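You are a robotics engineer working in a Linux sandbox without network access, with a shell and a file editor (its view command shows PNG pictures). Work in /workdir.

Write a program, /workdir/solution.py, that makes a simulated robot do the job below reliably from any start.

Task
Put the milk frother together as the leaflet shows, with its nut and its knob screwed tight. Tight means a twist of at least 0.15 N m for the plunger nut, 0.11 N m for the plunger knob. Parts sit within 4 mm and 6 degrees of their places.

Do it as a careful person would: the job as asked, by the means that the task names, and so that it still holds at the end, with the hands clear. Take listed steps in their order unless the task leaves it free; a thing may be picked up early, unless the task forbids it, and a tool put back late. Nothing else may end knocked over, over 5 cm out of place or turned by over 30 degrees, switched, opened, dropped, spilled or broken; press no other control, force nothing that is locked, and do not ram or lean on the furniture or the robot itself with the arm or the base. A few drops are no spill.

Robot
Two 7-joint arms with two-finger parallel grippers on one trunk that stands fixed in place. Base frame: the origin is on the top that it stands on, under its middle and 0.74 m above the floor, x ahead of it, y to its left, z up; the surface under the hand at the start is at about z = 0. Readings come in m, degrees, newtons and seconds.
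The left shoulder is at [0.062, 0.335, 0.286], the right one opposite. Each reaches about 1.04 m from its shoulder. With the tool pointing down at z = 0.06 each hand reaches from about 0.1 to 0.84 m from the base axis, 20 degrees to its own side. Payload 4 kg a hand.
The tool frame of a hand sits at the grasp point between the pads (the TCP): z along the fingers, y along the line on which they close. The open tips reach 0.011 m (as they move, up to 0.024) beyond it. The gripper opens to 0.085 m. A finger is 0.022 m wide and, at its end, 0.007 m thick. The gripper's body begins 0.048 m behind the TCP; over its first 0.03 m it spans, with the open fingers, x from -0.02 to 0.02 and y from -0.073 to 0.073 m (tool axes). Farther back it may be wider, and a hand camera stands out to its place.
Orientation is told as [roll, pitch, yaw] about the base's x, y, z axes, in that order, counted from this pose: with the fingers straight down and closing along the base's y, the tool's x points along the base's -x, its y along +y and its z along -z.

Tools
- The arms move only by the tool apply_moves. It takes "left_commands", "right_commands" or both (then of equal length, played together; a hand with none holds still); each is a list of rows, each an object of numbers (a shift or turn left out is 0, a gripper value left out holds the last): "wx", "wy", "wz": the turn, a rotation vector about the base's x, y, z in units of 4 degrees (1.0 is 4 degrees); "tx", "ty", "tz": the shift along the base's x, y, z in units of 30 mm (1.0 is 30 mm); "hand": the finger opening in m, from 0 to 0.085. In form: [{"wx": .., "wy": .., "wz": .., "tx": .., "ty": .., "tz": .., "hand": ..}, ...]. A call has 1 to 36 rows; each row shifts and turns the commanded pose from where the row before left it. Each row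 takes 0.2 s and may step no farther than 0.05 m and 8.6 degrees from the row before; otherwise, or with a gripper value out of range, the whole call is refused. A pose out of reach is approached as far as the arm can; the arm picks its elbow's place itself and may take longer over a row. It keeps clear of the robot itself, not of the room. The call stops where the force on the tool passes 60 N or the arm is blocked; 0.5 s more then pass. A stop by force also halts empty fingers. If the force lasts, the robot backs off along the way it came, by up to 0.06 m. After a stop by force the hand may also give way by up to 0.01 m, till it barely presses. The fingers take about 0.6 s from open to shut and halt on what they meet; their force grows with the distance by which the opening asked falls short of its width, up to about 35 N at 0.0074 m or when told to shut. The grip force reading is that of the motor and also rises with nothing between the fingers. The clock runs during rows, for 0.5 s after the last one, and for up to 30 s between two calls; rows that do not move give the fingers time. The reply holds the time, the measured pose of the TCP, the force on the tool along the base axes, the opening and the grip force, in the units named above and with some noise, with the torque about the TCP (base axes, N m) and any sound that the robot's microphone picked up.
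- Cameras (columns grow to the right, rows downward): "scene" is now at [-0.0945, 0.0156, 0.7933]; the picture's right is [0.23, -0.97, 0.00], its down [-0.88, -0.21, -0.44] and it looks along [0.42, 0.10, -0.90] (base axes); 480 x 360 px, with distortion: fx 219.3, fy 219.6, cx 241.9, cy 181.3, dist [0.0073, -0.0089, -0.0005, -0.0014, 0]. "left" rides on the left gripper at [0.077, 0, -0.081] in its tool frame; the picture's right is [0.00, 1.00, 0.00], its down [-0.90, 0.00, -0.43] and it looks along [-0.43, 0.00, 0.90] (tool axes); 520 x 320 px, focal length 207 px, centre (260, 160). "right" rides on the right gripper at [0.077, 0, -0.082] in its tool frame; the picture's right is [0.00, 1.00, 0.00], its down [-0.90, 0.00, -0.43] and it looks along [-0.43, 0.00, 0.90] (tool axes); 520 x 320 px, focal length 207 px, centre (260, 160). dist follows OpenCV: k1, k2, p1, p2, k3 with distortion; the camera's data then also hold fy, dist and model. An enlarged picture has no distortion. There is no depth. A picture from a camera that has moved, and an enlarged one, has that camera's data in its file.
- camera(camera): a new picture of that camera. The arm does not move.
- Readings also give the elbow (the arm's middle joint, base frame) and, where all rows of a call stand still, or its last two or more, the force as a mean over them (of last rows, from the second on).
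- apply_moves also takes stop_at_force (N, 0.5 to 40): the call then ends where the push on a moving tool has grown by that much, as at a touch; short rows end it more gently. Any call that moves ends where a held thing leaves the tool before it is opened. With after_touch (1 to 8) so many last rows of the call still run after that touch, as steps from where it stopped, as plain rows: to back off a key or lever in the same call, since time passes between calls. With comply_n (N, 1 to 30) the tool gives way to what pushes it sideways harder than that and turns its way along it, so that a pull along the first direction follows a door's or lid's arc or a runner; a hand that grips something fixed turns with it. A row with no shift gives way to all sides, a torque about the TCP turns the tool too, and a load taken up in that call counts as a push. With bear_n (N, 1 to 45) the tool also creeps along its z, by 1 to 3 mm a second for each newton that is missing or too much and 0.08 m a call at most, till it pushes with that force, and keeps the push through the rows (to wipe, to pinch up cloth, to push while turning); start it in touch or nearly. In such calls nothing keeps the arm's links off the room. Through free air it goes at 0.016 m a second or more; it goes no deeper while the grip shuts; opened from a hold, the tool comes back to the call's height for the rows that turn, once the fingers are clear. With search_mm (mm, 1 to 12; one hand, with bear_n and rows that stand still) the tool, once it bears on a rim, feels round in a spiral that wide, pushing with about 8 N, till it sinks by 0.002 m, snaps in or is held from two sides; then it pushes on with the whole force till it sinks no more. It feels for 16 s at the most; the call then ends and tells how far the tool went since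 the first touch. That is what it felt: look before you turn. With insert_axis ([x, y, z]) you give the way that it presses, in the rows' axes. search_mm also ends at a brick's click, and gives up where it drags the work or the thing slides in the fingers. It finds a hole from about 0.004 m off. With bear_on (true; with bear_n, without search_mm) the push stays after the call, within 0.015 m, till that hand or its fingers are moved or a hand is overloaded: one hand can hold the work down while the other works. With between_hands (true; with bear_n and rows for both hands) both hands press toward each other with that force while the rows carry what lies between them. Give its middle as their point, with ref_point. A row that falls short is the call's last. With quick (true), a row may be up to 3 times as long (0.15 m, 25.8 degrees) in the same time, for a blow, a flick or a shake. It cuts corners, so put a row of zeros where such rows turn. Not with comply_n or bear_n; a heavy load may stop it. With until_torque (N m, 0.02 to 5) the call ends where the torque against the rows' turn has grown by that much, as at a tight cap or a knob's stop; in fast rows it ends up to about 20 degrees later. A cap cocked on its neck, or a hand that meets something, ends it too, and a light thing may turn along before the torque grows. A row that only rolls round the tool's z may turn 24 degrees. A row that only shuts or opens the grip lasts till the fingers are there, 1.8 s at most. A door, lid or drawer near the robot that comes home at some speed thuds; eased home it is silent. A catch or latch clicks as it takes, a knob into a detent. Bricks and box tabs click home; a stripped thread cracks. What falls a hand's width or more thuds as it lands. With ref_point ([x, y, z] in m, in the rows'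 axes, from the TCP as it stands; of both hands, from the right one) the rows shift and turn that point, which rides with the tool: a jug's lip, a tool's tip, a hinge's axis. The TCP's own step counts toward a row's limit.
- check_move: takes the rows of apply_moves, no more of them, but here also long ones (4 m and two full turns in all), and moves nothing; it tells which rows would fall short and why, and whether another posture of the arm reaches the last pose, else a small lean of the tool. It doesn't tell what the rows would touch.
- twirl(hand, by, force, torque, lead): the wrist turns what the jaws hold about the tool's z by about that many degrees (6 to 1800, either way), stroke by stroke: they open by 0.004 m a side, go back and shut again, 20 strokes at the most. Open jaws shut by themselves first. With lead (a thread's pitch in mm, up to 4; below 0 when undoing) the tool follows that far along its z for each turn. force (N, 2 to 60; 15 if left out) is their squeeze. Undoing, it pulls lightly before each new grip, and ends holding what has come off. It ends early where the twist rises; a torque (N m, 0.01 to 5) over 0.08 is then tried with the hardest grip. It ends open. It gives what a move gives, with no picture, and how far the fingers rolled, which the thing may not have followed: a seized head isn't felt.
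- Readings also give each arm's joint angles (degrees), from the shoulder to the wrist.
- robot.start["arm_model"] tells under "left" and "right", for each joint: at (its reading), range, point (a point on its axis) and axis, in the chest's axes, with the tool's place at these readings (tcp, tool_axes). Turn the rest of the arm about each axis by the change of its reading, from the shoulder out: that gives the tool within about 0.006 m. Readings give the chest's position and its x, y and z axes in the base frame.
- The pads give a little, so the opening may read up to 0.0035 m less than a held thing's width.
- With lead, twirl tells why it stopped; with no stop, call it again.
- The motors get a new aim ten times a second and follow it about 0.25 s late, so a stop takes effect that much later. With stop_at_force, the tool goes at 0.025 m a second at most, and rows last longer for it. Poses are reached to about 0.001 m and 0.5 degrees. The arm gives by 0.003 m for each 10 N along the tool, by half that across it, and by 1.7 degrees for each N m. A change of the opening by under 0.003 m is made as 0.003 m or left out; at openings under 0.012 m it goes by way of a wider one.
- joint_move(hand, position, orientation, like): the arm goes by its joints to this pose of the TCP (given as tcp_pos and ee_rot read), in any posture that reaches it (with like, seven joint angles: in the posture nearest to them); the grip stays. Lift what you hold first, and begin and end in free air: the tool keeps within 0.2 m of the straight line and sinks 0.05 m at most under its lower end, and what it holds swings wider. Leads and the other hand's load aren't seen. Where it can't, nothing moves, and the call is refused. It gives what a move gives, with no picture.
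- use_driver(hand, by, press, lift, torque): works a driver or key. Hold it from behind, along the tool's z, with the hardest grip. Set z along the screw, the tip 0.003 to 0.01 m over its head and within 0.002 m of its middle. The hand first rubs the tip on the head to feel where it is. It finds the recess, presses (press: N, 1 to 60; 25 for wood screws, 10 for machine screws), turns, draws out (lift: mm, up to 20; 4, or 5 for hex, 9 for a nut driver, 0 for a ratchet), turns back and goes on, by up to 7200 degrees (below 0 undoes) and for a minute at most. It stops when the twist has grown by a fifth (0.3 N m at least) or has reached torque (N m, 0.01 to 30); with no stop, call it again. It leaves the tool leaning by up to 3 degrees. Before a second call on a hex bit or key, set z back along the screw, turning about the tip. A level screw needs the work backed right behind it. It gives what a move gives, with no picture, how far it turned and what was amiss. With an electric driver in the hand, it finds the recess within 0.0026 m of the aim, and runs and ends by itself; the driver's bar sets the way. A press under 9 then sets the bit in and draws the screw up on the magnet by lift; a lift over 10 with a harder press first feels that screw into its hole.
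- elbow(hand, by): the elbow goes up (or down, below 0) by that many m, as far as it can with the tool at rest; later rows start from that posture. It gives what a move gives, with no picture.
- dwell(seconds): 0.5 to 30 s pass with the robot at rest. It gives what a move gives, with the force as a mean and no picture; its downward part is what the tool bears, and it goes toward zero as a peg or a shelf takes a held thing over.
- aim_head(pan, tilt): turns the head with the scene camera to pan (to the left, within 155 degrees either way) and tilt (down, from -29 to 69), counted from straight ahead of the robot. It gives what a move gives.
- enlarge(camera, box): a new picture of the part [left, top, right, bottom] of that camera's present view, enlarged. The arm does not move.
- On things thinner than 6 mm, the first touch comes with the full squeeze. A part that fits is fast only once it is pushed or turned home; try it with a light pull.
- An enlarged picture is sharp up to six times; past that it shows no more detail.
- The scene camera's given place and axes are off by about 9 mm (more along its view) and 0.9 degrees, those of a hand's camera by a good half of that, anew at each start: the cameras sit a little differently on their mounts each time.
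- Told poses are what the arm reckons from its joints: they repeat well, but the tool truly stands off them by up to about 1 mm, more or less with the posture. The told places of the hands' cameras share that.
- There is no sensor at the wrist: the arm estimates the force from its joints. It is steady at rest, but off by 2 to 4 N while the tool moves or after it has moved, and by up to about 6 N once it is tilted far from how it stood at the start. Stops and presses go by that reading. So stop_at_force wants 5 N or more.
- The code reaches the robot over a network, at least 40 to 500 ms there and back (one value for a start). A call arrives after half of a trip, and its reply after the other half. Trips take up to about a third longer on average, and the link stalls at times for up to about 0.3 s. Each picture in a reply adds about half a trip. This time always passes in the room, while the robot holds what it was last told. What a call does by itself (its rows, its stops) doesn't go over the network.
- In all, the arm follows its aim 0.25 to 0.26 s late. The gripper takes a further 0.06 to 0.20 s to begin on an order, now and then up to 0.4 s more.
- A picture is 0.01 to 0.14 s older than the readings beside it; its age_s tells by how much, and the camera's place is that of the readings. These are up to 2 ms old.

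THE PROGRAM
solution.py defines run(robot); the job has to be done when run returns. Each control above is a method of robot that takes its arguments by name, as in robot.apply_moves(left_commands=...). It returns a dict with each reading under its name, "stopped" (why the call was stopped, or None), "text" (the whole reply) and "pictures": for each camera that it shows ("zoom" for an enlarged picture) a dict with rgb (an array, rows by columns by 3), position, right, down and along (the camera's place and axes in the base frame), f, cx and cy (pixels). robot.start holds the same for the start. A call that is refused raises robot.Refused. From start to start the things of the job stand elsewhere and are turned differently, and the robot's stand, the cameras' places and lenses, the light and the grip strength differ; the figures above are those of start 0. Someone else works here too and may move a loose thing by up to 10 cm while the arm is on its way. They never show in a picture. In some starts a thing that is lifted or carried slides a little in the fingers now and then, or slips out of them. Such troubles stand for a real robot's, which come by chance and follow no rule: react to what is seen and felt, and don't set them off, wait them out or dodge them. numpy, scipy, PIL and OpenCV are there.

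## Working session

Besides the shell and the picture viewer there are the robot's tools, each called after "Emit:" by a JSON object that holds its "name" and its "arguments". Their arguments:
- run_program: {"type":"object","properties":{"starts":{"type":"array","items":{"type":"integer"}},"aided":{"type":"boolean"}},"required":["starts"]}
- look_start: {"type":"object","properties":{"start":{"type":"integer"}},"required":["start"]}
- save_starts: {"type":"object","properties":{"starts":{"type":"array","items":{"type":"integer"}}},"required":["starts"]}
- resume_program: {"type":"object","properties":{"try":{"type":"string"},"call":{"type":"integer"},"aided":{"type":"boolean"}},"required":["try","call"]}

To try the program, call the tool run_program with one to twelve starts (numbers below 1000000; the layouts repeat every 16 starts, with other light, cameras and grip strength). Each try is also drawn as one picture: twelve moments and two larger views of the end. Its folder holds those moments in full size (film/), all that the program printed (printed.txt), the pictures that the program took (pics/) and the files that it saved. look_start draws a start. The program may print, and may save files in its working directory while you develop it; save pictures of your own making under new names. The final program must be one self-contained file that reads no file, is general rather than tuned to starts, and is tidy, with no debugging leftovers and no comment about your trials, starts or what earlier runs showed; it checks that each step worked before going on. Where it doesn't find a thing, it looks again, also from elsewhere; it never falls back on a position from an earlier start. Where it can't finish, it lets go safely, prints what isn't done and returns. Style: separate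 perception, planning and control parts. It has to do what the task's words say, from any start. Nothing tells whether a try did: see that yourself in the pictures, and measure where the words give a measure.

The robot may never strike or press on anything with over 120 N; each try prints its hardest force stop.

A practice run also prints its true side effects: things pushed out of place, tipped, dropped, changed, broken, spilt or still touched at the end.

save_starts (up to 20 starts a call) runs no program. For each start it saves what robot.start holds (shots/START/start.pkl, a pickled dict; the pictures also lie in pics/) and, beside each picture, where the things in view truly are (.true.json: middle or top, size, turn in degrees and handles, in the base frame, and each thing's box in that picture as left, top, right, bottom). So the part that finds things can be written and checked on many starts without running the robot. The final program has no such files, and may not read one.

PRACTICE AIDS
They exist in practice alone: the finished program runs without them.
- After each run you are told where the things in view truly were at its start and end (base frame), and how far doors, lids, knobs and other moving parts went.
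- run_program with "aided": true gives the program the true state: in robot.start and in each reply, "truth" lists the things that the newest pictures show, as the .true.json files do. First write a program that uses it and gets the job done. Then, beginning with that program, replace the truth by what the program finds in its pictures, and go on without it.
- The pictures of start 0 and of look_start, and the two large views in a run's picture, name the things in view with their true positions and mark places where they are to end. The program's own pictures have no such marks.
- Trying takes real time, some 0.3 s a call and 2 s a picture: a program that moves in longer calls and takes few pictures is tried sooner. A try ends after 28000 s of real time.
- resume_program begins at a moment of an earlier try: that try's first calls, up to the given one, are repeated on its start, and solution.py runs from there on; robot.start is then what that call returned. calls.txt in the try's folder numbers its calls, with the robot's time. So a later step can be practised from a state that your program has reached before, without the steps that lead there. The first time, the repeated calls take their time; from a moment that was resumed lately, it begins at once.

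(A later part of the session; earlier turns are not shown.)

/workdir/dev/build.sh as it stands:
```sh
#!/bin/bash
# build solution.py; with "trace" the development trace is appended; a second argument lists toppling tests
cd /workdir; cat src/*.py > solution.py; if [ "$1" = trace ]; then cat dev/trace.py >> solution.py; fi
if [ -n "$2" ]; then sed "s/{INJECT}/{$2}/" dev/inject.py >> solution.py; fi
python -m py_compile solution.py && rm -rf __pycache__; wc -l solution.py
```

```bash
cd /workdir && cat src/a_geometry.py src/c1_find.py src/c3_jug.py
```

```text
"""Put a milk frother together as its leaflet shows.

Order of work: plunger into the jug; coarse sieve, spacer, fine sieve and nut onto its rod; the nut
screwed tight (for this the plunger comes out of the jug and goes back in); lid; knob screwed tight.

The file has five parts: geometry, perception, planning, control and the job itself.
Lengths are in metres, angles in degrees and forces in newtons. A pose is a 4 x 4 matrix in the
base frame. Functions on poses and points take whole arrays of them.
"""
from contextlib import contextmanager, suppress
from dataclasses import dataclass, replace
from functools import cached_property

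import cv2
import numpy as np
from scipy.linalg import block_diag
from scipy.ndimage import uniform_filter1d
from scipy.optimize import least_squares
from scipy.spatial import ConvexHull
from scipy.spatial.distance import cdist
from scipy.spatial.transform import Rotation

# ======================================================================================
# Geometry
# ======================================================================================

UP = np.array([0.0, 0.0, 1.0])
FLAT = np.array([1.0, 1.0, 0.0])
TOOL_DOWN = np.diag([-1.0, 1.0, -1.0])


class Trouble(Exception):
    """A step did not work."""


def length(v):
    return np.linalg.norm(v, axis=-1)


def unit(v):
    v = np.asarray(v, float)
    return v / (length(v)[..., None] + 1e-12)


def dot(a, b):
    return np.sum(a * b, axis=-1)


def angle(a, b):
    return np.degrees(np.arccos(np.clip(dot(unit(a), unit(b)), -1, 1)))


def robust_fit(residuals, values):
    """Least squares that pays little heed to residuals over 1."""
    for loss in ('soft_l1', 'cauchy'):
        values = least_squares(residuals, values, loss=loss).x
    return values


def outside_box(excess):
    """Signed distance to a box or drum, from how far a point is beyond each pair of its faces."""
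    return length(np.maximum(excess, 0)) + np.minimum(excess.max(-1), 0)


def heading(azimuth):
    a = np.radians(azimuth)
    return np.stack([np.cos(a), np.sin(a), np.zeros_like(a)], -1)


def rotation(vector):
    """Rotation matrices from rotation vectors in degrees."""
    vector = np.asarray(vector, float)
    matrices = Rotation.from_rotvec(vector.reshape(-1, 3), degrees=True).as_matrix()
    return matrices.reshape(vector.shape + (3,))


def turn_between(start, end):
    """Rotation vectors, in degrees and base axes, that take one orientation to another."""
    change = end[..., :3, :3] @ np.swapaxes(start[..., :3, :3], -1, -2)
    vectors = Rotation.from_matrix(change.reshape(-1, 3, 3)).as_rotvec(degrees=True)
    return vectors.reshape(change.shape[:-1])


def axes(z, x_hint):
    """Orientation with the given z axis and its x axis as near to the hint as may be."""
    z = unit(z)
    x = unit(x_hint - z * dot(z, x_hint)[..., None])
    return np.stack(np.broadcast_arrays(x, np.cross(z, x), z), -1)


def axes_round(z):
    """Some orientation with the given z axis."""
    return axes(z, np.eye(3)[np.argmin(np.abs(z))])


def pose(position, orientation):
    position = np.asarray(position, float)
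    result = np.zeros(np.broadcast_shapes(position.shape[:-1], orientation.shape[:-2]) + (4, 4))
    result[..., :3, :3], result[..., :3, 3], result[..., 3, 3] = orientation, position, 1
    return result


def upright(position):
    return pose(position, np.eye(3))


def origin(poses):
    return poses[..., :3, 3]


def carry(poses, points):
    """Base-frame places of points that are given in the frame of each pose."""
    return np.asarray(points) @ np.swapaxes(poses[..., :3, :3], -1, -2) + origin(poses)[..., None, :]


def shifted(poses, shift):
    return pose(origin(poses) + shift, poses[..., :3, :3])


def backed(poses, distance):
    """Tool poses drawn back along the fingers."""
    return shifted(poses, -distance * poses[..., :3, 2])


def turned(poses, vector, pivot):
    spin = rotation(vector)
    lever = (spin @ (origin(poses) - pivot)[..., None])[..., 0]
    return pose(pivot + lever, spin @ poses[..., :3, :3])


def between(start, end, count):
    """Evenly spaced poses after `start` up to `end`, along a new axis before the matrices."""
    share = np.arange(1, count + 1)[:, None] / count
    positions = origin(start)[..., None, :] + share * (origin(end) - origin(start))[..., None, :]
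    spin = rotation(share * turn_between(start, end)[..., None, :])
    return pose(positions, spin @ start[..., None, :3, :3])


def route(*stations, step=0.03, turn=8.0):
    """Poses in short steps through the stations, the first station included."""
    stations = np.broadcast_arrays(*stations)
    legs = [stations[0][..., None, :, :]]
    for start, end in zip(stations, stations[1:]):
        steps = max(length(origin(end) - origin(start)).max() / step,
                    length(turn_between(start, end)).max() / turn)
        legs.append(between(start, end, max(1, int(np.ceil(steps)))))
    return np.concatenate(legs, -3)


# ======================================================================================
# Perception
# ======================================================================================

# Colours, as the logarithms of red over green and of blue over green.
HUES = {'grey': (0.04, -0.01), 'green': (-0.19, -0.20), 'wood': (0.25, -0.33),
        'red': (0.62, -0.03), 'yellow': (0.28, -0.85), 'blue': (-0.25, 0.36)}
CELL = 0.002                # of the maps that show the table from above


def hues(rgb):
    logs = np.log(rgb + 4)
    return logs[..., ::2] - logs[..., 1:2]


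def white_balanced(rgb):
    """The picture without its colour cast; most of any picture is grey, green or wood."""
    off = hues(cv2.blur(rgb, (5, 5))[::6, ::6]).reshape(-1, 1, 2) - np.float32(list(HUES.values())[:3])
    red, blue = np.median(off[np.arange(len(off)), length(off).argmin(1)], 0)
    return rgb * np.exp(np.float32([-red, 0, -blue]))


def corrected(camera, errors, tcp):
    """A camera's true pose. The errors are its shift (mm) and turn on the hand, then the slant of the hand."""
    return turned(camera, errors[6:], tcp) @ pose(errors[:3] / 1000, rotation(errors[3:6]))


class View:
    """A picture with its camera."""

    def __init__(self, picture, errors=np.zeros(9), tcp=np.zeros(3)):
        self.told, self.tcp = pose(picture['position'], axes(picture['along'], picture['right'])), tcp
        self.camera = corrected(self.told, errors, tcp)
        self.rgb = white_balanced(np.asarray(picture['rgb'], np.float32))
        self.focal, self.centre = picture['f'], np.array([picture['cx'], picture['cy']])
        self.size = np.array(self.rgb.shape[1::-1])
        self.blurs = {}

    @property
    def eye(self):
        return origin(self.camera)

    def project(self, points):
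        local = (points - self.eye) @ self.camera[:3, :3]
        return self.centre + self.focal * local[..., :2] / np.maximum(local[..., 2:], 1e-3)

    def shows(self, points):
        pixels = self.project(points)
        return ((pixels > 1) & (pixels < self.size - 2)).all(-1)

    def sample(self, image, points, outside=cv2.BORDER_CONSTANT):
        """The values of an image of this view at points in space."""
        pixels = self.project(points).reshape(-1, 2).astype(np.float32)
        padded = np.resize(pixels, (len(pixels) // 1024 + 1, 1024, 2))
        values = cv2.remap(image, padded, None, cv2.INTER_LINEAR, borderMode=outside)
        return values.reshape(-1, *image.shape[2:])[:len(pixels)].reshape(points.shape[:-1] + image.shape[2:])

    def blurred(self, width):
        width = max(0.8, round(float(width) * 2) / 2)
        if width not in self.blurs:
            self.blurs[width] = cv2.GaussianBlur(self.rgb, (0, 0), width)
        return self.blurs[width]

    def slide(self, point, height):
        """The point at that height which is seen in the same place."""
        return self.eye + (point - self.eye) * ((height - self.eye[2]) / (point[..., 2] - self.eye[2]))[..., None]

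    @cached_property
    def kinds(self):
        """For each kind of surface, how much each pixel looks like it (0 to 1)."""
        logs = np.log(self.blurred(0.8) + 4)
        nearness = -np.sum((hues(self.blurred(0.8))[..., None, :] - np.float32(list(HUES.values()))) ** 2, -1) / 0.02
        shares = np.exp(nearness - nearness.max(-1, keepdims=True))
        kinds = dict(zip(HUES, np.moveaxis(shares / shares.sum(-1, keepdims=True), -1, 0).copy()))
        kinds['ground'] = kinds['green'] + kinds['wood']
        light = logs.max(-1)
        usual = np.average(light, weights=kinds['ground'] + 1e-6)
        kinds['black'] = kinds['grey'] * np.clip((usual - light - 0.05) / 0.3, 0, 1)
        lines = cv2.morphologyEx(logs.min(-1), cv2.MORPH_TOPHAT, np.ones((9, 9), np.uint8))
        kinds['gleam'] = cv2.dilate(np.clip(lines / 0.25, 0, 1), np.ones((2, 2), np.uint8))
        return {kind: np.float32(image) for kind, image in kinds.items()}


def table_grid(middle, half_width, frame=np.eye(3)):
    steps = np.arange(-half_width, half_width, CELL)
    return middle * FLAT + steps[:, None, None] * frame[:, 0] + steps[None, :, None] * frame[:, 1]


def ring_mean(image, radius):
    size = int(radius / CELL) + 2
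    rows, columns = np.mgrid[-size:size + 1, -size:size + 1]
    ring = np.clip(1 - np.abs(np.hypot(rows, columns) - radius / CELL), 0, None)
    return cv2.filter2D(image, -1, np.float32(ring / ring.sum()), borderType=cv2.BORDER_CONSTANT)


def line_mean(image, bearing, aside):
    ends = (np.outer((-0.06, 0.06), heading(bearing)) + aside * heading(bearing + 90))[:, 1::-1] / CELL
    line = cv2.line(np.zeros((71, 71), np.float32), *np.int32(np.round(35 + ends)).tolist(), 1)
    return cv2.filter2D(image, -1, line / line.sum(), borderType=cv2.BORDER_CONSTANT)


def roundness(view, centres, radius):
    """How well the picture shows the outline of a ball at each of these places."""
    sight = np.swapaxes(axes(centres - view.eye, view.camera[:3, 0]), -1, -2)
    outward, along = (heading(np.arange(start, start + 360, 18)) @ sight for start in (0, 90))
    outline, contrasts = centres[..., None, :] + radius * outward, []
    for way in (outward, along):
        before, after = (view.sample(view.blurred(0.8), outline + step * way, cv2.BORDER_REPLICATE)
                         for step in (-0.0013, 0.0013))
        contrasts.append(length(after - before) / (before.mean(-1) + 20))
    across, along = contrasts
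    return np.mean((across - along) / (across + along + 0.05), -1)


def sightings(view, part, grid):
    """Where on the table a part may be, as (score, the middle of the part), best first."""
    scores = np.ones(grid.shape[:2], np.float32)
    for kind, radius, height, wanted in part.rings:
        seen = view.sample(view.kinds[kind], grid + (height + BOARD_TOP / 2) * UP)
        share = np.clip(ring_mean(seen, radius), 0, 1)
        scores *= share if wanted else 1 - share
    middles = grid + (part.middle + BOARD_TOP / 2) * UP
    if part.name == KNOB:
        scores[scores < 0.4] = 0
        scores[scores > 0] *= roundness(view, middles[scores > 0], part.radius)
    smooth = cv2.GaussianBlur(scores, (0, 0), 1.5) if part.reversible else scores
    peaks = np.argwhere((smooth == cv2.dilate(smooth, np.ones((15, 15), np.uint8))) & (scores > 0.03))
    found = [(float(scores[row, column]), middles[row, column]) for row, column in peaks]
    return sorted(found, key=lambda sighting: -sighting[0])[:8]


class Board:
    """The green board: x along it, y towards the back of the table."""

    def __init__(self, view):
        grid = table_grid(np.array([0.35, 0.0, 0.0]), 0.7) + BOARD_TOP * UP
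        green = cv2.morphologyEx(np.uint8(view.sample(view.kinds['green'], grid) > 0.5),
                                 cv2.MORPH_OPEN, np.ones((9, 9), np.uint8))
        count, labels, stats, _ = cv2.connectedComponentsWithStats(cv2.dilate(green, np.ones((21, 21), np.uint8)))
        if count < 2:
            raise Trouble('the board is not in view')
        points = grid[(labels == 1 + stats[1:, cv2.CC_STAT_AREA].argmax()) & (green > 0)] * FLAT
        frames = rotation(np.arange(-180, 0, 0.5)[:, None] * UP)
        low, high = np.percentile(points[::5] @ frames, (0.3, 99.7), axis=1)
        spans = (high - low)[:, :2]
        best = np.argmin(spans.prod(-1) + (spans[:, 0] < spans[:, 1]))
        self.place = pose(frames[best] @ (low + high)[best] / 2, frames[best])
        self.half_size = spans[best] / 2

    def outside(self, points):
        """Signed distance to the outline, positive beside the board."""
        return outside_box(np.abs((points - origin(self.place)) @ self.place[:3, :2]) - self.half_size)

    def edge_points(self, view):
        """Where the view shows green next to wood near the outline, in the board's frame, and which way is out."""
        outward = heading([[0], [90], [180], [270]]) * np.ones((25, 1))
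        spots = (outward + np.linspace(-0.9, 0.9, 25)[:, None] * np.cross(UP, outward)) * np.r_[self.half_size, 0]
        spots[..., 2] = BOARD_TOP * (dot(carry(np.linalg.inv(self.place), [view.eye]) - spots, outward) < 0)
        steps = np.arange(-0.04, 0.04, 0.001)
        lines = carry(self.place, spots[..., None, :] + steps[:, None] * outward[..., None, :])
        green, wood = (uniform_filter1d(view.sample(view.kinds[kind], lines), 9) for kind in ('green', 'wood'))
        edges = green[..., :-8] * wood[..., 8:]
        seen = edges.max(-1) > 0.5
        seen &= seen.sum(1, keepdims=True) > 5
        return (spots + steps[edges.argmax(-1) + 4, None] * outward)[seen], outward[seen]

    def refine(self, view):
        """Shift, turn and size the outline to what a calibrated camera shows of it."""
        points, outward = self.edge_points(view)

        def changed(values):
            return pose(np.r_[0.02 * values[:2], 0], rotation(values[2] * UP)), self.half_size + 0.004 * values[3:]

        def misses(values):
            place, half_size = changed(values)
            return dot((points - origin(place)) @ place[:3, :3], outward) - np.abs(outward[:, :2]) @ half_size

        values = robust_fit(lambda values: np.r_[misses(values) / 0.002, values], np.zeros(5))
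        place, self.half_size = changed(values)
        self.place = self.place @ place


class Backdrop:
    """Where the free table ends behind the board: at the leaflet's foot, or else at the wall."""

    HALF_WIDTH = 0.6

    def __init__(self, view, board):
        self.board = board
        grid = table_grid(origin(board.place), self.HALF_WIDTH, board.place[:3, :3])
        covered = cv2.medianBlur(np.uint8(view.sample(1 - view.kinds['ground'], grid) > 0.5), 25)
        self.bare = grid[::5, ::5][covered[::5, ::5] == 0]
        covered = cv2.morphologyEx(covered, cv2.MORPH_OPEN, np.ones((55, 21), np.uint8))
        behind = np.arange(covered.shape[1]) * CELL - self.HALF_WIDTH
        feet = np.where(covered & (behind > board.half_size[1]), behind, self.HALF_WIDTH).min(1)
        self.feet = cv2.erode(feet[None], np.ones((1, 41), np.uint8))[0]

    def depth(self, points):
        """How far points are behind that line."""
        local = (points[..., :3] - origin(self.board.place)) @ self.board.place[:3, :2]
        return local[..., 1] - np.interp((local[..., 0] + self.HALF_WIDTH) / CELL,
                                         np.arange(len(self.feet)), self.feet)


RIM_BEARINGS = np.arange(0, 360, 3)
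CAMERA_PLAY = np.array([5, 5, 5, 0.5, 0.5, 0.5, 0.2, 0.2, 0])       # the usual size of a hand camera's errors


def rim_points(view, middle):
    """Points where the jug's top, whose middle is seen near that place, meets the green or the wood behind it."""
    points = middle + np.arange(0.032, 0.048, 0.00015)[:, None] * heading(RIM_BEARINGS)[:, None]
    colours = cv2.GaussianBlur(view.sample(view.blurred(0.8), points, cv2.BORDER_REPLICATE), (13, 1), 2)
    tint = (colours[..., 1] - colours[..., 2]) / (colours[..., 1].mean(1, keepdims=True) + 4)
    rise = tint[:, 10:] - tint[:, :-10]
    points = points[np.arange(len(points)), rise.argmax(1) + 5]
    return points[(rise.max(1) > 0.04) & view.shows(points)]


def share_within(misses, tolerance):
    """How much of a circle its points bear out."""
    return np.sum(np.abs(misses) < tolerance) / len(RIM_BEARINGS)


def rim_circle(view, middle):
    """The level circle as which the jug's top is seen near that place: its middle, its radius and how sure that is."""
    usual = np.array([0.0, 0.0, 40.0])
    for _ in range(3):
        points = 1000 * (rim_points(view, middle) - middle)[:, :2]
        *shift, radius = robust_fit(
            lambda circle: np.r_[(length(points - circle[:2]) - circle[2]) / 0.2, (circle - usual) / 3], usual)
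        middle = middle + np.r_[shift, 0] / 1000
    return middle, radius / 1000, share_within(length(points - shift) - radius, 0.75) * (abs(radius - 40) < 2.5)


def camera_errors(views, middles):
    """Fit the errors of a hand's camera to its views of the bare rim, which is seen with these middles.

    Returns the errors, the middle of the rim and how much of it the poorest view bears out.
    """
    height = middles[0][2]
    sights = [(rim_points(view, middle) - view.eye) @ view.camera[:3, :3] for view, middle in zip(views, middles)]

    def misses(values):
        for view, sight in zip(views, sights):
            camera = corrected(view.camera, values[2:] * CAMERA_PLAY, view.tcp)
            rays = sight @ camera[:3, :3].T
            hits = origin(camera) + rays * (height - camera[2, 3]) / rays[:, 2:]
            yield length(1000 * hits[:, :2] - values[:2]) - 1000 * PARTS[JUG].radius

    values = robust_fit(lambda values: np.r_[np.concatenate([*misses(values)]) / 0.2, values[2:]],
                        np.r_[1000 * np.mean(middles, 0)[:2], np.zeros(9)])
    share = min(share_within(miss, 1.5) for miss in misses(values))
    return values[2:] * CAMERA_PLAY, np.r_[values[:2] / 1000, height], share


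def handle_bearing(views, foot):
    """The direction in which the black handle stands out from a jug with its foot at that place."""
    points = foot + 0.092 * UP + np.arange(0.046, 0.072, 0.002)[:, None] * heading(RIM_BEARINGS)[:, None]
    black = sum(view.sample(view.kinds['black'], points).mean(1) for view in views)
    return RIM_BEARINGS[np.argmax(2 * black - np.roll(black, 6) - np.roll(black, -6))]
```

```bash
cd /workdir && dev/build.sh && awk 'length>120' solution.py | wc -l && python3 dev/plan_test.py 11 4 && md5sum solution.py
```

```text
2169 solution.py
0
11 cal 12 | cal 9 | plunge l 2/3 | coarse l 8/4 lean 10 | spacer l 9/7 | fine s r 21/2 lean 35 | nut r 5/2 | 
     nut: spot [-0.03  0.06] out 4 down 1 top right 5 side 4 [-54.  29.   0. 114. -34.  88. -24.] cpu 5
     | plunge l 4/1 | lid r 1/2 | (down 31) | knob r 2/4 cpu 17 t 152 MB 232
4 cal 10 | cal 10 | plunge r 2/2 | coarse l 2/2 | spacer l 6/2 | fine s l 2/2 | nut l 2/2 | 
     nut: spot [-0.12  0.06] out 1 down 1 top right 7 side 3 [-21.  48.   0.  72. -37. 105. -38.] cpu 6
     | plunge l 2/1 | lid l 1/1 | (down 44) | knob l 2/7 cpu 20 t 130 MB 254
518865a446421f0b06e0c5c88674f641  solution.py
```

Emit:
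{"name": "run_program", "arguments": {"starts": [300,301,302,303,304,305,306,307,308,309,310,311], "aided": false}}

```text
start 300: the program ran to its end; ended at 1196 s after 564 calls; force stops 0; side effects: none; picture: runs/037_start300/film.png
truly, at the start (base frame, m): frother jug middle [0.336, 0.129, 0.063], turned -135.0 degrees; plunger middle [0.419, 0.179, 0.085], turned -135.0 degrees; coarse sieve middle [0.483, 0.243, 0.016], turned -135.0 degrees; fine sieve middle [0.433, 0.367, 0.014], turned -16.0 degrees; sieve spacer middle [0.205, 0.098, 0.016], turned -158.0 degrees; frother lid middle [0.275, 0.011, 0.024], turned 30.0 degrees; plunger nut middle [0.294, 0.236, 0.017], turned -144.0 degrees; plunger knob middle [0.134, -0.095, 0.013], turned -11.0 degrees; frother leaflet middle [0.513, 0.003, 0.133], turned -134.0 degrees; green board middle [0.315, 0.148, 0.005], turned -135.0 degrees
truly, at the end (base frame, m): frother jug middle [0.336, 0.13, 0.063], turned -152.0 degrees; plunger middle [0.328, 0.147, 0.089], turned 148.0 degrees; coarse sieve middle [0.328, 0.147, 0.023], turned 125.0 degrees; fine sieve middle [0.329, 0.147, 0.045], turned 178.0 degrees; frother lid middle [0.328, 0.147, 0.121], turned -1.0 degrees; plunger nut middle [0.328, 0.147, 0.058], turned 131.0 degrees; plunger knob middle [0.328, 0.147, 0.166], turned -172.0 degrees; green board middle [0.316, 0.149, 0.005], turned -135.0 degrees; frother leaflet middle [0.513, 0.003, 0.133], turned -134.0 degrees
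Trying to put the fine sieve on the rod: the hand missed the fine sieve
The frother is put together.

start 301: the program ran to its end; ended at 1048 s after 585 calls; force stops 0; side effects: none; picture: runs/037_start301/film.png
truly, at the start (base frame, m): frother jug middle [0.287, 0.178, 0.063], turned -90.0 degrees; plunger middle [0.32, 0.273, 0.085], turned -90.0 degrees; coarse sieve middle [0.35, 0.365, 0.016], turned -59.0 degrees; fine sieve middle [0.22, 0.334, 0.016], turned 180.0 degrees; frother lid middle [0.296, 0.066, 0.024], turned -73.0 degrees; plunger nut middle [0.222, -0.017, 0.017], turned 88.0 degrees; plunger knob middle [0.433, 0.071, 0.014], turned 48.0 degrees; frother leaflet middle [0.532, 0.197, 0.133], turned -85.0 degrees; green board middle [0.268, 0.178, 0.005], turned -90.0 degrees
truly, at the end (base frame, m): frother jug middle [0.285, 0.179, 0.063], turned -98.0 degrees; plunger middle [0.266, 0.181, 0.089], turned -142.0 degrees; coarse sieve middle [0.267, 0.182, 0.023], turned -40.0 degrees; fine sieve middle [0.267, 0.181, 0.045], turned -151.0 degrees; frother lid middle [0.266, 0.182, 0.121], turned -62.0 degrees; plunger knob middle [0.266, 0.181, 0.166], turned -14.0 degrees; green board middle [0.268, 0.178, 0.005], turned -90.0 degrees; frother leaflet middle [0.532, 0.197, 0.133], turned -85.0 degrees
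Trying to put the plunger into the jug: the left arm was stopped: stopped in row 10 (left hand): the held thing left the tool; the commanded pose is now the measured one
The frother is put together.

start 302: the program ran to its end; ended at 1019 s after 562 calls; force stops 0; side effects: none; picture: runs/037_start302/film.png
truly, at the start (base frame, m): frother jug middle [0.32, 0.142, 0.063], turned 169.0 degrees; plunger middle [0.425, 0.258, 0.085], turned -35.0 degrees; coarse sieve middle [0.488, 0.368, 0.006], turned -140.0 degrees; fine sieve middle [0.336, 0.289, 0.016], turned 71.0 degrees; sieve spacer middle [0.15, -0.018, 0.016], turned -168.0 degrees; frother lid middle [0.244, 0.015, 0.024], turned -126.0 degrees; plunger nut middle [0.212, -0.067, 0.017], turned -168.0 degrees; plunger knob middle [0.156, 0.04, 0.023], turned 50.0 degrees; frother leaflet middle [0.515, -0.016, 0.133], turned -143.0 degrees; green board middle [0.284, 0.153, 0.005], turned -126.0 degrees
truly, at the end (base frame, m): frother jug middle [0.316, 0.148, 0.063], turned 157.0 degrees; plunger middle [0.324, 0.166, 0.089], turned 2.0 degrees; coarse sieve middle [0.323, 0.166, 0.023], turned -97.0 degrees; fine sieve middle [0.324, 0.167, 0.045], turned 133.0 degrees; frother lid middle [0.324, 0.166, 0.121], turned -168.0 degrees; plunger knob middle [0.324, 0.166, 0.166], turned -109.0 degrees; green board middle [0.285, 0.153, 0.005], turned -126.0 degrees; frother leaflet middle [0.515, -0.016, 0.133], turned -143.0 degrees
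Trying to screw the knob on tight: the knob has moved in the fingers
The frother is put together.

start 303: the program ran to its end; ended at 1058 s after 553 calls; force stops 0; side effects: none; picture: runs/037_start303/film.png
truly, at the start (base frame, m): frother jug middle [0.329, 0.135, 0.063], turned -135.0 degrees; plunger middle [0.419, 0.179, 0.085], turned -135.0 degrees; coarse sieve middle [0.483, 0.243, 0.016], turned -135.0 degrees; fine sieve middle [0.453, 0.346, 0.014], turned 124.0 degrees; frother lid middle [0.237, -0.033, 0.024], turned 41.0 degrees; plunger nut middle [0.214, 0.069, 0.017], turned 26.0 degrees; plunger knob middle [0.296, 0.042, 0.023], turned -83.0 degrees; frother leaflet middle [0.498, -0.013, 0.133], turned -132.0 degrees; green board middle [0.315, 0.148, 0.005], turned -135.0 degrees
truly, at the end (base frame, m): frother jug middle [0.33, 0.136, 0.063], turned -146.0 degrees; plunger middle [0.32, 0.153, 0.089], turned -110.0 degrees; coarse sieve middle [0.32, 0.153, 0.023], turned -170.0 degrees; fine sieve middle [0.32, 0.153, 0.045], turned 76.0 degrees; frother lid middle [0.32, 0.152, 0.121], turned -2.0 degrees; plunger knob middle [0.32, 0.153, 0.166], turned 42.0 degrees; green board middle [0.316, 0.149, 0.005], turned -135.0 degrees; frother leaflet middle [0.498, -0.013, 0.133], turned -132.0 degrees
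The frother is put together.

start 304: the program ran to its end; ended at 1140 s after 588 calls; force stops 0; side effects: none; picture: runs/037_start304/film.png
truly, at the start (base frame, m): frother jug middle [0.329, 0.206, 0.063], turned -135.0 degrees; plunger middle [0.379, 0.293, 0.085], turned 24.0 degrees; coarse sieve middle [0.483, 0.313, 0.016], turned -135.0 degrees; fine sieve middle [0.393, 0.421, 0.016], turned -129.0 degrees; sieve spacer middle [0.528, 0.252, 0.008], turned -124.0 degrees; frother lid middle [0.182, 0.036, 0.024], turned 24.0 degrees; plunger nut middle [0.411, 0.156, 0.013], turned -89.0 degrees; plunger knob middle [0.078, 0.059, 0.013], turned -72.0 degrees; frother leaflet middle [0.523, 0.076, 0.133], turned -134.0 degrees; green board middle [0.315, 0.219, 0.005], turned -135.0 degrees
truly, at the end (base frame, m): frother jug middle [0.328, 0.208, 0.063], turned -138.0 degrees; plunger middle [0.315, 0.223, 0.089], turned -93.0 degrees; coarse sieve middle [0.315, 0.223, 0.023], turned 106.0 degrees; fine sieve middle [0.315, 0.223, 0.045], turned 66.0 degrees; sieve spacer middle [0.315, 0.223, 0.034], turned 95.0 degrees; frother lid middle [0.316, 0.222, 0.121], turned 52.0 degrees; plunger nut middle [0.315, 0.223, 0.058], turned 103.0 degrees; plunger knob middle [0.315, 0.223, 0.166], turned 135.0 degrees; green board middle [0.315, 0.219, 0.005], turned -135.0 degrees; frother leaflet middle [0.523, 0.076, 0.133], turned -134.0 degrees
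Trying to put the coarse sieve on the rod: the hand missed the coarse sieve
The frother is put together.

start 305: the program ran to its end; ended at 1146 s after 584 calls; force stops 0; side effects: none; picture: runs/037_start305/film.png
truly, at the start (base frame, m): frother jug middle [0.237, 0.028, 0.063], turned -90.0 degrees; plunger middle [0.27, 0.123, 0.085], turned -90.0 degrees; coarse sieve middle [0.27, 0.213, 0.016], turned -90.0 degrees; fine sieve middle [0.217, 0.342, 0.006], turned -129.0 degrees; sieve spacer middle [0.352, 0.041, 0.006], turned 83.0 degrees; frother lid middle [0.289, -0.207, 0.023], turned -51.0 degrees; plunger nut middle [0.153, -0.113, 0.017], turned -35.0 degrees; plunger knob middle [0.186, -0.258, 0.013], turned -11.0 degrees; frother leaflet middle [0.502, 0.059, 0.133], turned -93.0 degrees; green board middle [0.218, 0.028, 0.005], turned -90.0 degrees
truly, at the end (base frame, m): frother jug middle [0.242, 0.021, 0.063], turned -103.0 degrees; plunger middle [0.225, 0.026, 0.089], turned -175.0 degrees; coarse sieve middle [0.225, 0.027, 0.023], turned -160.0 degrees; fine sieve middle [0.225, 0.026, 0.045], turned 137.0 degrees; sieve spacer middle [0.225, 0.027, 0.034], turned 14.0 degrees; frother lid middle [0.225, 0.025, 0.121], turned -5.0 degrees; plunger knob middle [0.225, 0.026, 0.166], turned 86.0 degrees; green board middle [0.218, 0.027, 0.005], turned -90.0 degrees; frother leaflet middle [0.502, 0.059, 0.133], turned -93.0 degrees; purple t-shirt middle [0.416, -0.724, 0.027], its own corners (two of the hem, then the upper outer ends) [[0.385, -0.741, 0.005], [0.413, -0.745, 0.001], [0.477, -0.813, 0.001], [0.394, -0.628, 0.002]], the middle of its top edge [0.461, -0.712, 0.003], 22% lying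 open
Trying to put the fine sieve on the rod: the left arm was stopped: stopped (left hand): the held thing left the tool; the commanded pose is now the measured one
The frother is put together.

start 306: the program ran to its end; ended at 950 s after 543 calls; force stops 0; side effects: none; picture: runs/037_start306/film.png
truly, at the start (base frame, m): frother jug middle [0.304, 0.152, 0.063], turned -150.0 degrees; plunger middle [0.416, 0.194, 0.085], turned 49.0 degrees; coarse sieve middle [0.483, 0.243, 0.016], turned -135.0 degrees; fine sieve middle [0.42, 0.373, 0.015], turned 53.0 degrees; sieve spacer middle [0.346, 0.228, 0.016], turned -67.0 degrees; frother lid middle [0.2, -0.033, 0.024], turned 63.0 degrees; plunger nut middle [0.378, 0.272, 0.017], turned -89.0 degrees; plunger knob middle [0.115, 0.058, 0.023], turned -8.0 degrees; frother leaflet middle [0.511, -0.008, 0.133], turned -136.0 degrees; green board middle [0.315, 0.148, 0.005], turned -135.0 degrees
truly, at the end (base frame, m): frother jug middle [0.3, 0.156, 0.063], turned -161.0 degrees; plunger middle [0.293, 0.176, 0.089], turned 108.0 degrees; coarse sieve middle [0.293, 0.176, 0.023], turned -69.0 degrees; fine sieve middle [0.293, 0.176, 0.045], turned 66.0 degrees; sieve spacer middle [0.293, 0.176, 0.034], turned -3.0 degrees; frother lid middle [0.294, 0.175, 0.121], turned 3.0 degrees; plunger nut middle [0.293, 0.176, 0.058], turned -35.0 degrees; plunger knob middle [0.293, 0.176, 0.166], turned -134.0 degrees; green board middle [0.316, 0.149, 0.005], turned -135.0 degrees; frother leaflet middle [0.511, -0.008, 0.133], turned -136.0 degrees
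The frother is put together.

start 307: the program ran to its end; ended at 986 s after 524 calls; force stops 0; side effects: none; picture: runs/037_start307/film.png
truly, at the start (base frame, m): frother jug middle [0.308, 0.12, 0.063], turned 43.0 degrees; plunger middle [0.406, 0.19, 0.085], turned -132.0 degrees; coarse sieve middle [0.465, 0.257, 0.016], turned -132.0 degrees; fine sieve middle [0.165, 0.107, 0.016], turned -105.0 degrees; sieve spacer middle [0.341, 0.215, 0.016], turned -146.0 degrees; frother lid middle [0.176, -0.063, 0.02], turned 15.0 degrees; plunger nut middle [0.225, 0.171, 0.017], turned -79.0 degrees; plunger knob middle [0.248, 0.051, 0.023], turned 113.0 degrees; frother leaflet middle [0.509, 0.004, 0.133], turned -131.0 degrees; green board middle [0.304, 0.153, 0.005], turned -132.0 degrees
truly, at the end (base frame, m): frother jug middle [0.31, 0.121, 0.063], turned 39.0 degrees; plunger middle [0.322, 0.107, 0.089], turned -161.0 degrees; coarse sieve middle [0.322, 0.108, 0.023], turned -144.0 degrees; fine sieve middle [0.321, 0.108, 0.045], turned -100.0 degrees; sieve spacer middle [0.322, 0.108, 0.034], turned -167.0 degrees; frother lid middle [0.322, 0.107, 0.121], turned 70.0 degrees; plunger nut middle [0.322, 0.107, 0.058], turned -102.0 degrees; plunger knob middle [0.322, 0.107, 0.166], turned -113.0 degrees; green board middle [0.304, 0.154, 0.005], turned -132.0 degrees; frother leaflet middle [0.509, 0.004, 0.133], turned -131.0 degrees
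The frother is put together.

start 308: the program ran to its end; ended at 464 s after 242 calls; force stops 0; side effects: none; picture: runs/037_start308/film.png
truly, at the start (base frame, m): frother jug middle [0.329, 0.135, 0.063], turned -135.0 degrees; plunger middle [0.419, 0.179, 0.085], turned -135.0 degrees; coarse sieve middle [0.483, 0.243, 0.016], turned -135.0 degrees; fine sieve middle [0.437, 0.322, 0.016], turned 56.0 degrees; sieve spacer middle [0.365, 0.294, 0.016], turned 131.0 degrees; frother lid middle [0.275, 0.032, 0.024], turned -101.0 degrees; plunger nut middle [0.24, -0.062, 0.017], turned -123.0 degrees; plunger knob middle [0.137, -0.082, 0.013], turned 140.0 degrees; frother leaflet middle [0.514, -0.048, 0.133], turned -141.0 degrees; green board middle [0.315, 0.148, 0.005], turned -135.0 degrees
truly, at the end (base frame, m): frother jug middle [0.329, 0.135, 0.063], turned -135.0 degrees; plunger middle [0.316, 0.149, 0.089], turned 180.0 degrees; coarse sieve middle [0.491, 0.248, 0.016], turned -135.0 degrees; fine sieve middle [0.437, 0.322, 0.016], turned 56.0 degrees; sieve spacer middle [0.365, 0.294, 0.016], turned 131.0 degrees; frother lid middle [0.275, 0.032, 0.024], turned -101.0 degrees; plunger nut middle [0.24, -0.062, 0.017], turned -123.0 degrees; plunger knob middle [0.137, -0.082, 0.013], turned 140.0 degrees; green board middle [0.315, 0.149, 0.005], turned -135.0 degrees; frother leaflet middle [0.514, -0.048, 0.133], turned -141.0 degrees
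Trying to put the coarse sieve on the rod: something is in the way to the coarse sieve
Trying to put the coarse sieve on the rod: something is in the way to the coarse sieve
Trying to put the coarse sieve on the rod: something is in the way to the coarse sieve
Trying to put the coarse sieve on the rod: something is in the way to the coarse sieve
Trying to put the coarse sieve on the rod: something is in the way to the coarse sieve
Trying to put the coarse sieve on the rod: something is in the way to the coarse sieve
Trying to put the coarse sieve on the rod: something is in the way to the coarse sieve
Trying to put the coarse sieve on the rod: something is in the way to the coarse sieve
Not done: put the coarse sieve on the rod; put the spacer on the rod; put the fine sieve on the rod; put the nut on the rod; screw the nut tight; put the plunger back into the jug; put the lid on; screw the knob on tight

start 309: the program ran to its end; ended at 1007 s after 533 calls; force stops 0; side effects: none; picture: runs/037_start309/film.png
truly, at the start (base frame, m): frother jug middle [0.329, 0.135, 0.063], turned -135.0 degrees; plunger middle [0.419, 0.179, 0.085], turned -135.0 degrees; coarse sieve middle [0.494, 0.228, 0.016], turned -38.0 degrees; fine sieve middle [0.441, 0.334, 0.016], turned 14.0 degrees; frother lid middle [0.284, 0.047, 0.024], turned 132.0 degrees; plunger nut middle [0.196, -0.056, 0.017], turned 93.0 degrees; plunger knob middle [0.221, -0.007, 0.023], turned -142.0 degrees; frother leaflet middle [0.507, -0.033, 0.133], turned -142.0 degrees; green board middle [0.315, 0.148, 0.005], turned -135.0 degrees
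truly, at the end (base frame, m): frother jug middle [0.329, 0.137, 0.063], turned -141.0 degrees; plunger middle [0.318, 0.153, 0.089], turned -92.0 degrees; coarse sieve middle [0.318, 0.153, 0.023], turned -26.0 degrees; fine sieve middle [0.318, 0.153, 0.045], turned -19.0 degrees; frother lid middle [0.318, 0.153, 0.121], turned 111.0 degrees; plunger knob middle [0.318, 0.153, 0.166], turned -18.0 degrees; green board middle [0.316, 0.149, 0.005], turned -135.0 degrees; frother leaflet middle [0.507, -0.033, 0.133], turned -142.0 degrees
The frother is put together.

start 310: the program ran to its end; ended at 1314 s after 608 calls; force stops 0; side effects: none; picture: runs/037_start310/film.png
truly, at the start (base frame, m): frother jug middle [0.271, 0.176, 0.063], turned -77.0 degrees; plunger middle [0.32, 0.273, 0.085], turned -90.0 degrees; coarse sieve middle [0.354, 0.382, 0.016], turned 93.0 degrees; fine sieve middle [0.185, 0.39, 0.016], turned -14.0 degrees; sieve spacer middle [0.236, 0.466, 0.006], turned -40.0 degrees; frother lid middle [0.316, 0.043, 0.024], turned -90.0 degrees; plunger nut middle [0.241, 0.009, 0.017], turned -153.0 degrees; plunger knob middle [0.194, -0.094, 0.013], turned -97.0 degrees; frother leaflet middle [0.515, 0.189, 0.133], turned -91.0 degrees; green board middle [0.268, 0.178, 0.005], turned -90.0 degrees
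truly, at the end (base frame, m): frother jug middle [0.276, 0.179, 0.063], turned -103.0 degrees; plunger middle [0.258, 0.185, 0.089], turned -106.0 degrees; coarse sieve middle [0.258, 0.185, 0.023], turned 64.0 degrees; frother lid middle [0.258, 0.184, 0.121], turned -77.0 degrees; plunger knob middle [0.258, 0.185, 0.166], turned 169.0 degrees; green board middle [0.268, 0.178, 0.005], turned -90.0 degrees; frother leaflet middle [0.515, 0.189, 0.133], turned -91.0 degrees
Trying to put the spacer on the rod: the hand missed the spacer
Trying to screw the knob on tight: the knob is nowhere to be seen
The frother is put together.

start 311: the program ran to its end; ended at 1015 s after 570 calls; force stops 0; side effects: none; picture: runs/037_start311/film.png
truly, at the start (base frame, m): frother jug middle [0.223, 0.015, 0.063], turned -70.0 degrees; plunger middle [0.27, 0.123, 0.085], turned -90.0 degrees; coarse sieve middle [0.27, 0.213, 0.016], turned -90.0 degrees; fine sieve middle [0.151, 0.26, 0.015], turned 77.0 degrees; frother lid middle [0.252, -0.185, 0.024], turned 34.0 degrees; plunger nut middle [0.198, -0.075, 0.017], turned 85.0 degrees; plunger knob middle [0.134, -0.169, 0.023], turned 83.0 degrees; frother leaflet middle [0.486, 0.052, 0.133], turned -87.0 degrees; green board middle [0.218, 0.028, 0.005], turned -90.0 degrees
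truly, at the end (base frame, m): frother jug middle [0.222, 0.015, 0.063], turned -76.0 degrees; plunger middle [0.204, 0.009, 0.089], turned -109.0 degrees; coarse sieve middle [0.204, 0.009, 0.023], turned -114.0 degrees; frother lid middle [0.204, 0.01, 0.121], turned 12.0 degrees; plunger knob middle [0.204, 0.009, 0.166], turned 106.0 degrees; green board middle [0.218, 0.028, 0.005], turned -90.0 degrees; frother leaflet middle [0.486, 0.052, 0.133], turned -87.0 degrees
Trying to put the spacer on the rod: the hand missed the spacer
Trying to put the plunger back into the jug: the right arm was stopped: stopped in row 5 (right hand): the held thing left the tool; the commanded pose is now the measured one
The frother is put together.
```

View /workdir/runs/037_start308/film.png

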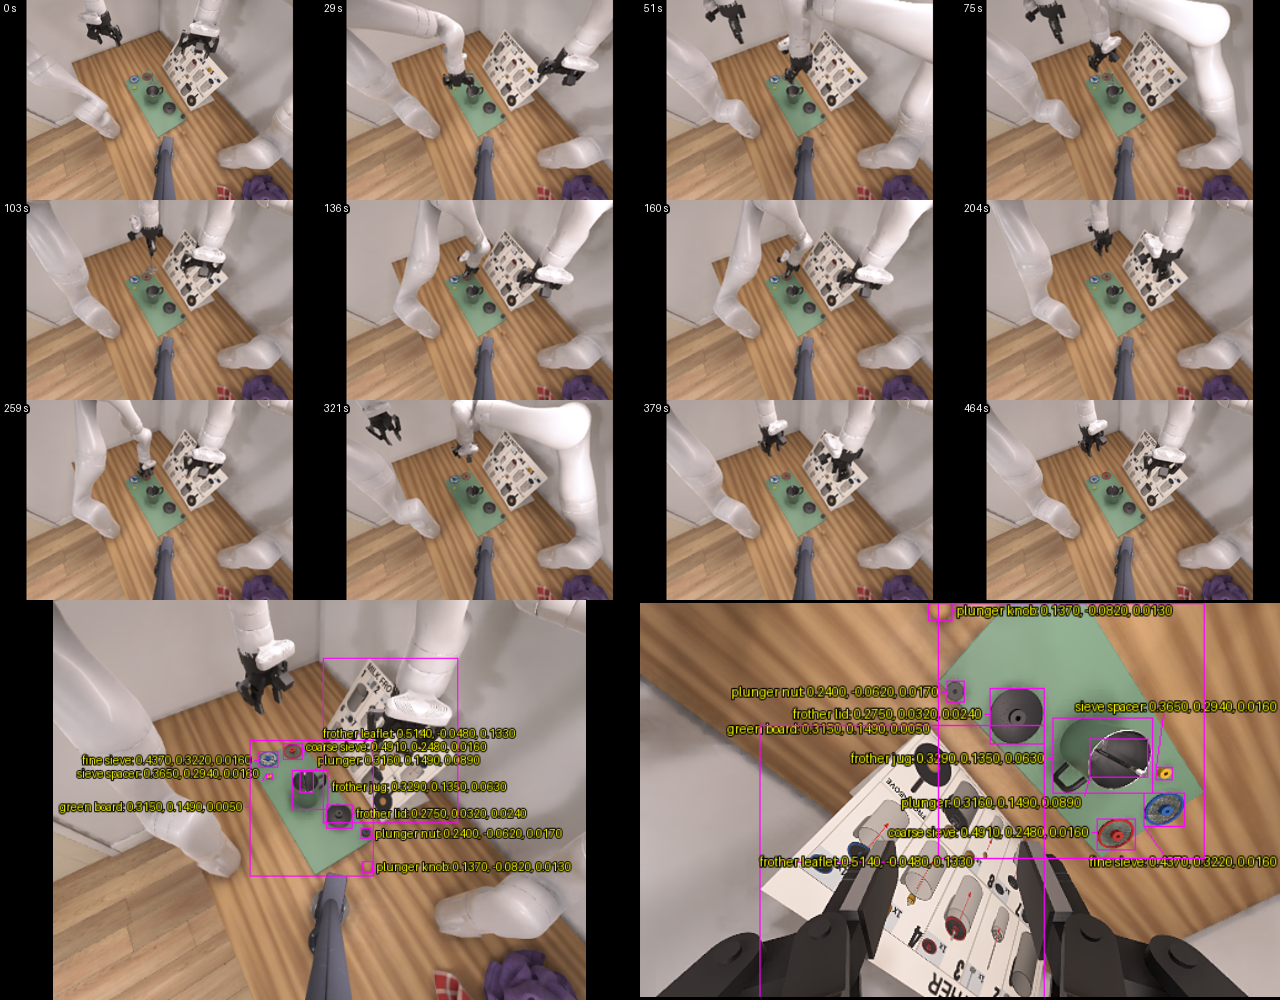

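```bash
cd /workdir; sed -n '60,130p' runs/037_start308/calls.txt | tr '\n' ';' | cut -c1-3000; ls runs/037_start308 runs/037_start308/pics | tr '\n' ' ' | sed 's/[0-9]*_[a-z]*.json//g'
```

```text
60 103.5 s enlarge;61 105.9 s joint_move;62 107.9 s joint_move;63 108.1 s enlarge;64 108.5 s enlarge;65 111.3 s apply_moves;66 112.4 s apply_moves;67 113.5 s apply_moves;68 118.3 s apply_moves;69 120.8 s apply_moves;70 121.9 s apply_moves;71 123.8 s apply_moves;72 124.1 s enlarge;73 127.2 s joint_move;74 128.5 s apply_moves;75 128.7 s enlarge;76 131.0 s apply_moves;77 131.2 s enlarge;78 135.5 s apply_moves;79 136.6 s apply_moves;80 137.7 s apply_moves;81 139.5 s apply_moves;82 140.7 s apply_moves;83 141.8 s apply_moves;84 144.1 s apply_moves;85 146.3 s joint_move;86 147.7 s apply_moves;87 150.7 s joint_move;88 152.0 s apply_moves;89 152.2 s enlarge;90 154.5 s apply_moves;91 154.7 s enlarge;92 158.9 s apply_moves;93 160.0 s apply_moves;94 161.1 s apply_moves;95 162.8 s apply_moves;96 164.2 s apply_moves;97 165.7 s apply_moves;98 168.0 s apply_moves;99 169.9 s joint_move;100 171.2 s apply_moves;101 175.4 s joint_move;102 178.9 s joint_move;103 180.2 s apply_moves;104 180.4 s enlarge;105 182.9 s apply_moves;106 183.1 s enlarge;107 187.0 s apply_moves;108 191.1 s joint_move;109 195.7 s joint_move;110 197.0 s apply_moves;111 197.2 s enlarge;112 199.5 s apply_moves;113 199.7 s enlarge;114 204.2 s apply_moves;115 208.2 s joint_move;116 211.4 s joint_move;117 212.3 s apply_moves;118 212.5 s enlarge;119 214.9 s apply_moves;120 215.1 s enlarge;121 219.8 s apply_moves;122 220.9 s apply_moves;123 221.9 s apply_moves;124 223.9 s apply_moves;125 225.4 s apply_moves;126 226.5 s apply_moves;127 228.8 s apply_moves;128 230.1 s apply_moves;129 233.0 s joint_move;130 245.3 s joint_move;
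runs/037_start308: calls.txt film film.png pics printed.txt solution.py  runs/037_start308/pics:  000_left.png  000_right.png  000_scene.png  003_zoom.png  004_zoom.png  005_zoom.png  006_zoom.png  012_zoom.png  013_zoom.png  014_zoom.png  015_zoom.png  018_zoom.png  020_zoom.png  023_zoom.png  025_zoom.png  028_zoom.png  030_zoom.png  031_zoom.png  037_zoom.png  039_zoom.png  042_zoom.png  044_zoom.png  047_zoom.png  049_zoom.png  052_zoom.png  053_zoom.png  054_zoom.png  055_zoom.png  056_zoom.png  061_zoom.png  065_zoom.png  067_zoom.png  075_zoom.png  078_zoom.png  079_zoom.png  089_zoom.png  093_zoom.png  095_zoom.png  110_zoom.png  112_zoom.png  128_zoom.png  130_zoom.png  136_zoom.png  138_zoom.png  144_zoom.png  147_zoom.png  161_zoom.png  163_zoom.png  178_zoom.png  180_zoom.png  186_zoom.png  188_zoom.png  194_zoom.png  196_zoom.png  209_zoom.png  211_zoom.png  217_zoom.png  219_zoom.png  225_zoom.png  227_zoom.png  240_zoom.png  242_zoom.png  248_zoom.png  250_zoom.png  255_zoom.png  258_zoom.png  271_zoom.png  273_zoom.png 
```

```bash
cd /workdir && cp solution.py /tmp/solution_037.py && dev/build.sh trace
```

```text
2377 solution.py
```

Emit:
{"name": "run_program", "arguments": {"starts": [308], "aided": true}}

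```text
start 308: the program ran to its end; ended at 491 s after 248 calls; force stops 0; side effects: none; picture: runs/038_start308/film.png
truly, at the start (base frame, m): frother jug middle [0.329, 0.135, 0.063], turned -135.0 degrees; plunger middle [0.419, 0.179, 0.085], turned -135.0 degrees; coarse sieve middle [0.483, 0.243, 0.016], turned -135.0 degrees; fine sieve middle [0.437, 0.322, 0.016], turned 56.0 degrees; sieve spacer middle [0.365, 0.294, 0.016], turned 131.0 degrees; frother lid middle [0.275, 0.032, 0.024], turned -101.0 degrees; plunger nut middle [0.24, -0.062, 0.017], turned -123.0 degrees; plunger knob middle [0.137, -0.082, 0.013], turned 140.0 degrees; frother leaflet middle [0.514, -0.048, 0.133], turned -141.0 degrees; green board middle [0.315, 0.148, 0.005], turned -135.0 degrees
truly, at the end (base frame, m): frother jug middle [0.329, 0.135, 0.063], turned -135.0 degrees; plunger middle [0.316, 0.148, 0.089], turned -90.0 degrees; coarse sieve middle [0.487, 0.247, 0.016], turned -135.0 degrees; fine sieve middle [0.437, 0.322, 0.016], turned 56.0 degrees; sieve spacer middle [0.365, 0.294, 0.016], turned 131.0 degrees; frother lid middle [0.275, 0.032, 0.024], turned -101.0 degrees; plunger nut middle [0.24, -0.062, 0.017], turned -123.0 degrees; plunger knob middle [0.137, -0.082, 0.013], turned 140.0 degrees; frother leaflet middle [0.514, -0.048, 0.133], turned -141.0 degrees; green board middle [0.315, 0.149, 0.005], turned -135.0 degrees
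Trying to put the coarse sieve on the rod: something is in the way to the coarse sieve
Trying to put the coarse sieve on the rod: something is in the way to the coarse sieve
Trying to put the coarse sieve on the rod: something is in the way to the coarse sieve
Trying to put the coarse sieve on the rod: something is in the way to the coarse sieve
Trying to put the coarse sieve on the rod: something is in the way to the coarse sieve
Trying to put the coarse sieve on the rod: something is in the way to the coarse sieve
Trying to put the coarse sieve on the rod: something is in the way to the coarse sieve
Trying to put the coarse sieve on the rod: something is in the way to the coarse sieve
Not done: put the coarse sieve on the rod; put the spacer on the rod; put the fine sieve on the rod; put the nut on the rod; screw the nut tight; put the plunger back into the jug; put the lid on; screw the knob on tight
calls 248 time 490.9 cpu 105 MB 423
```

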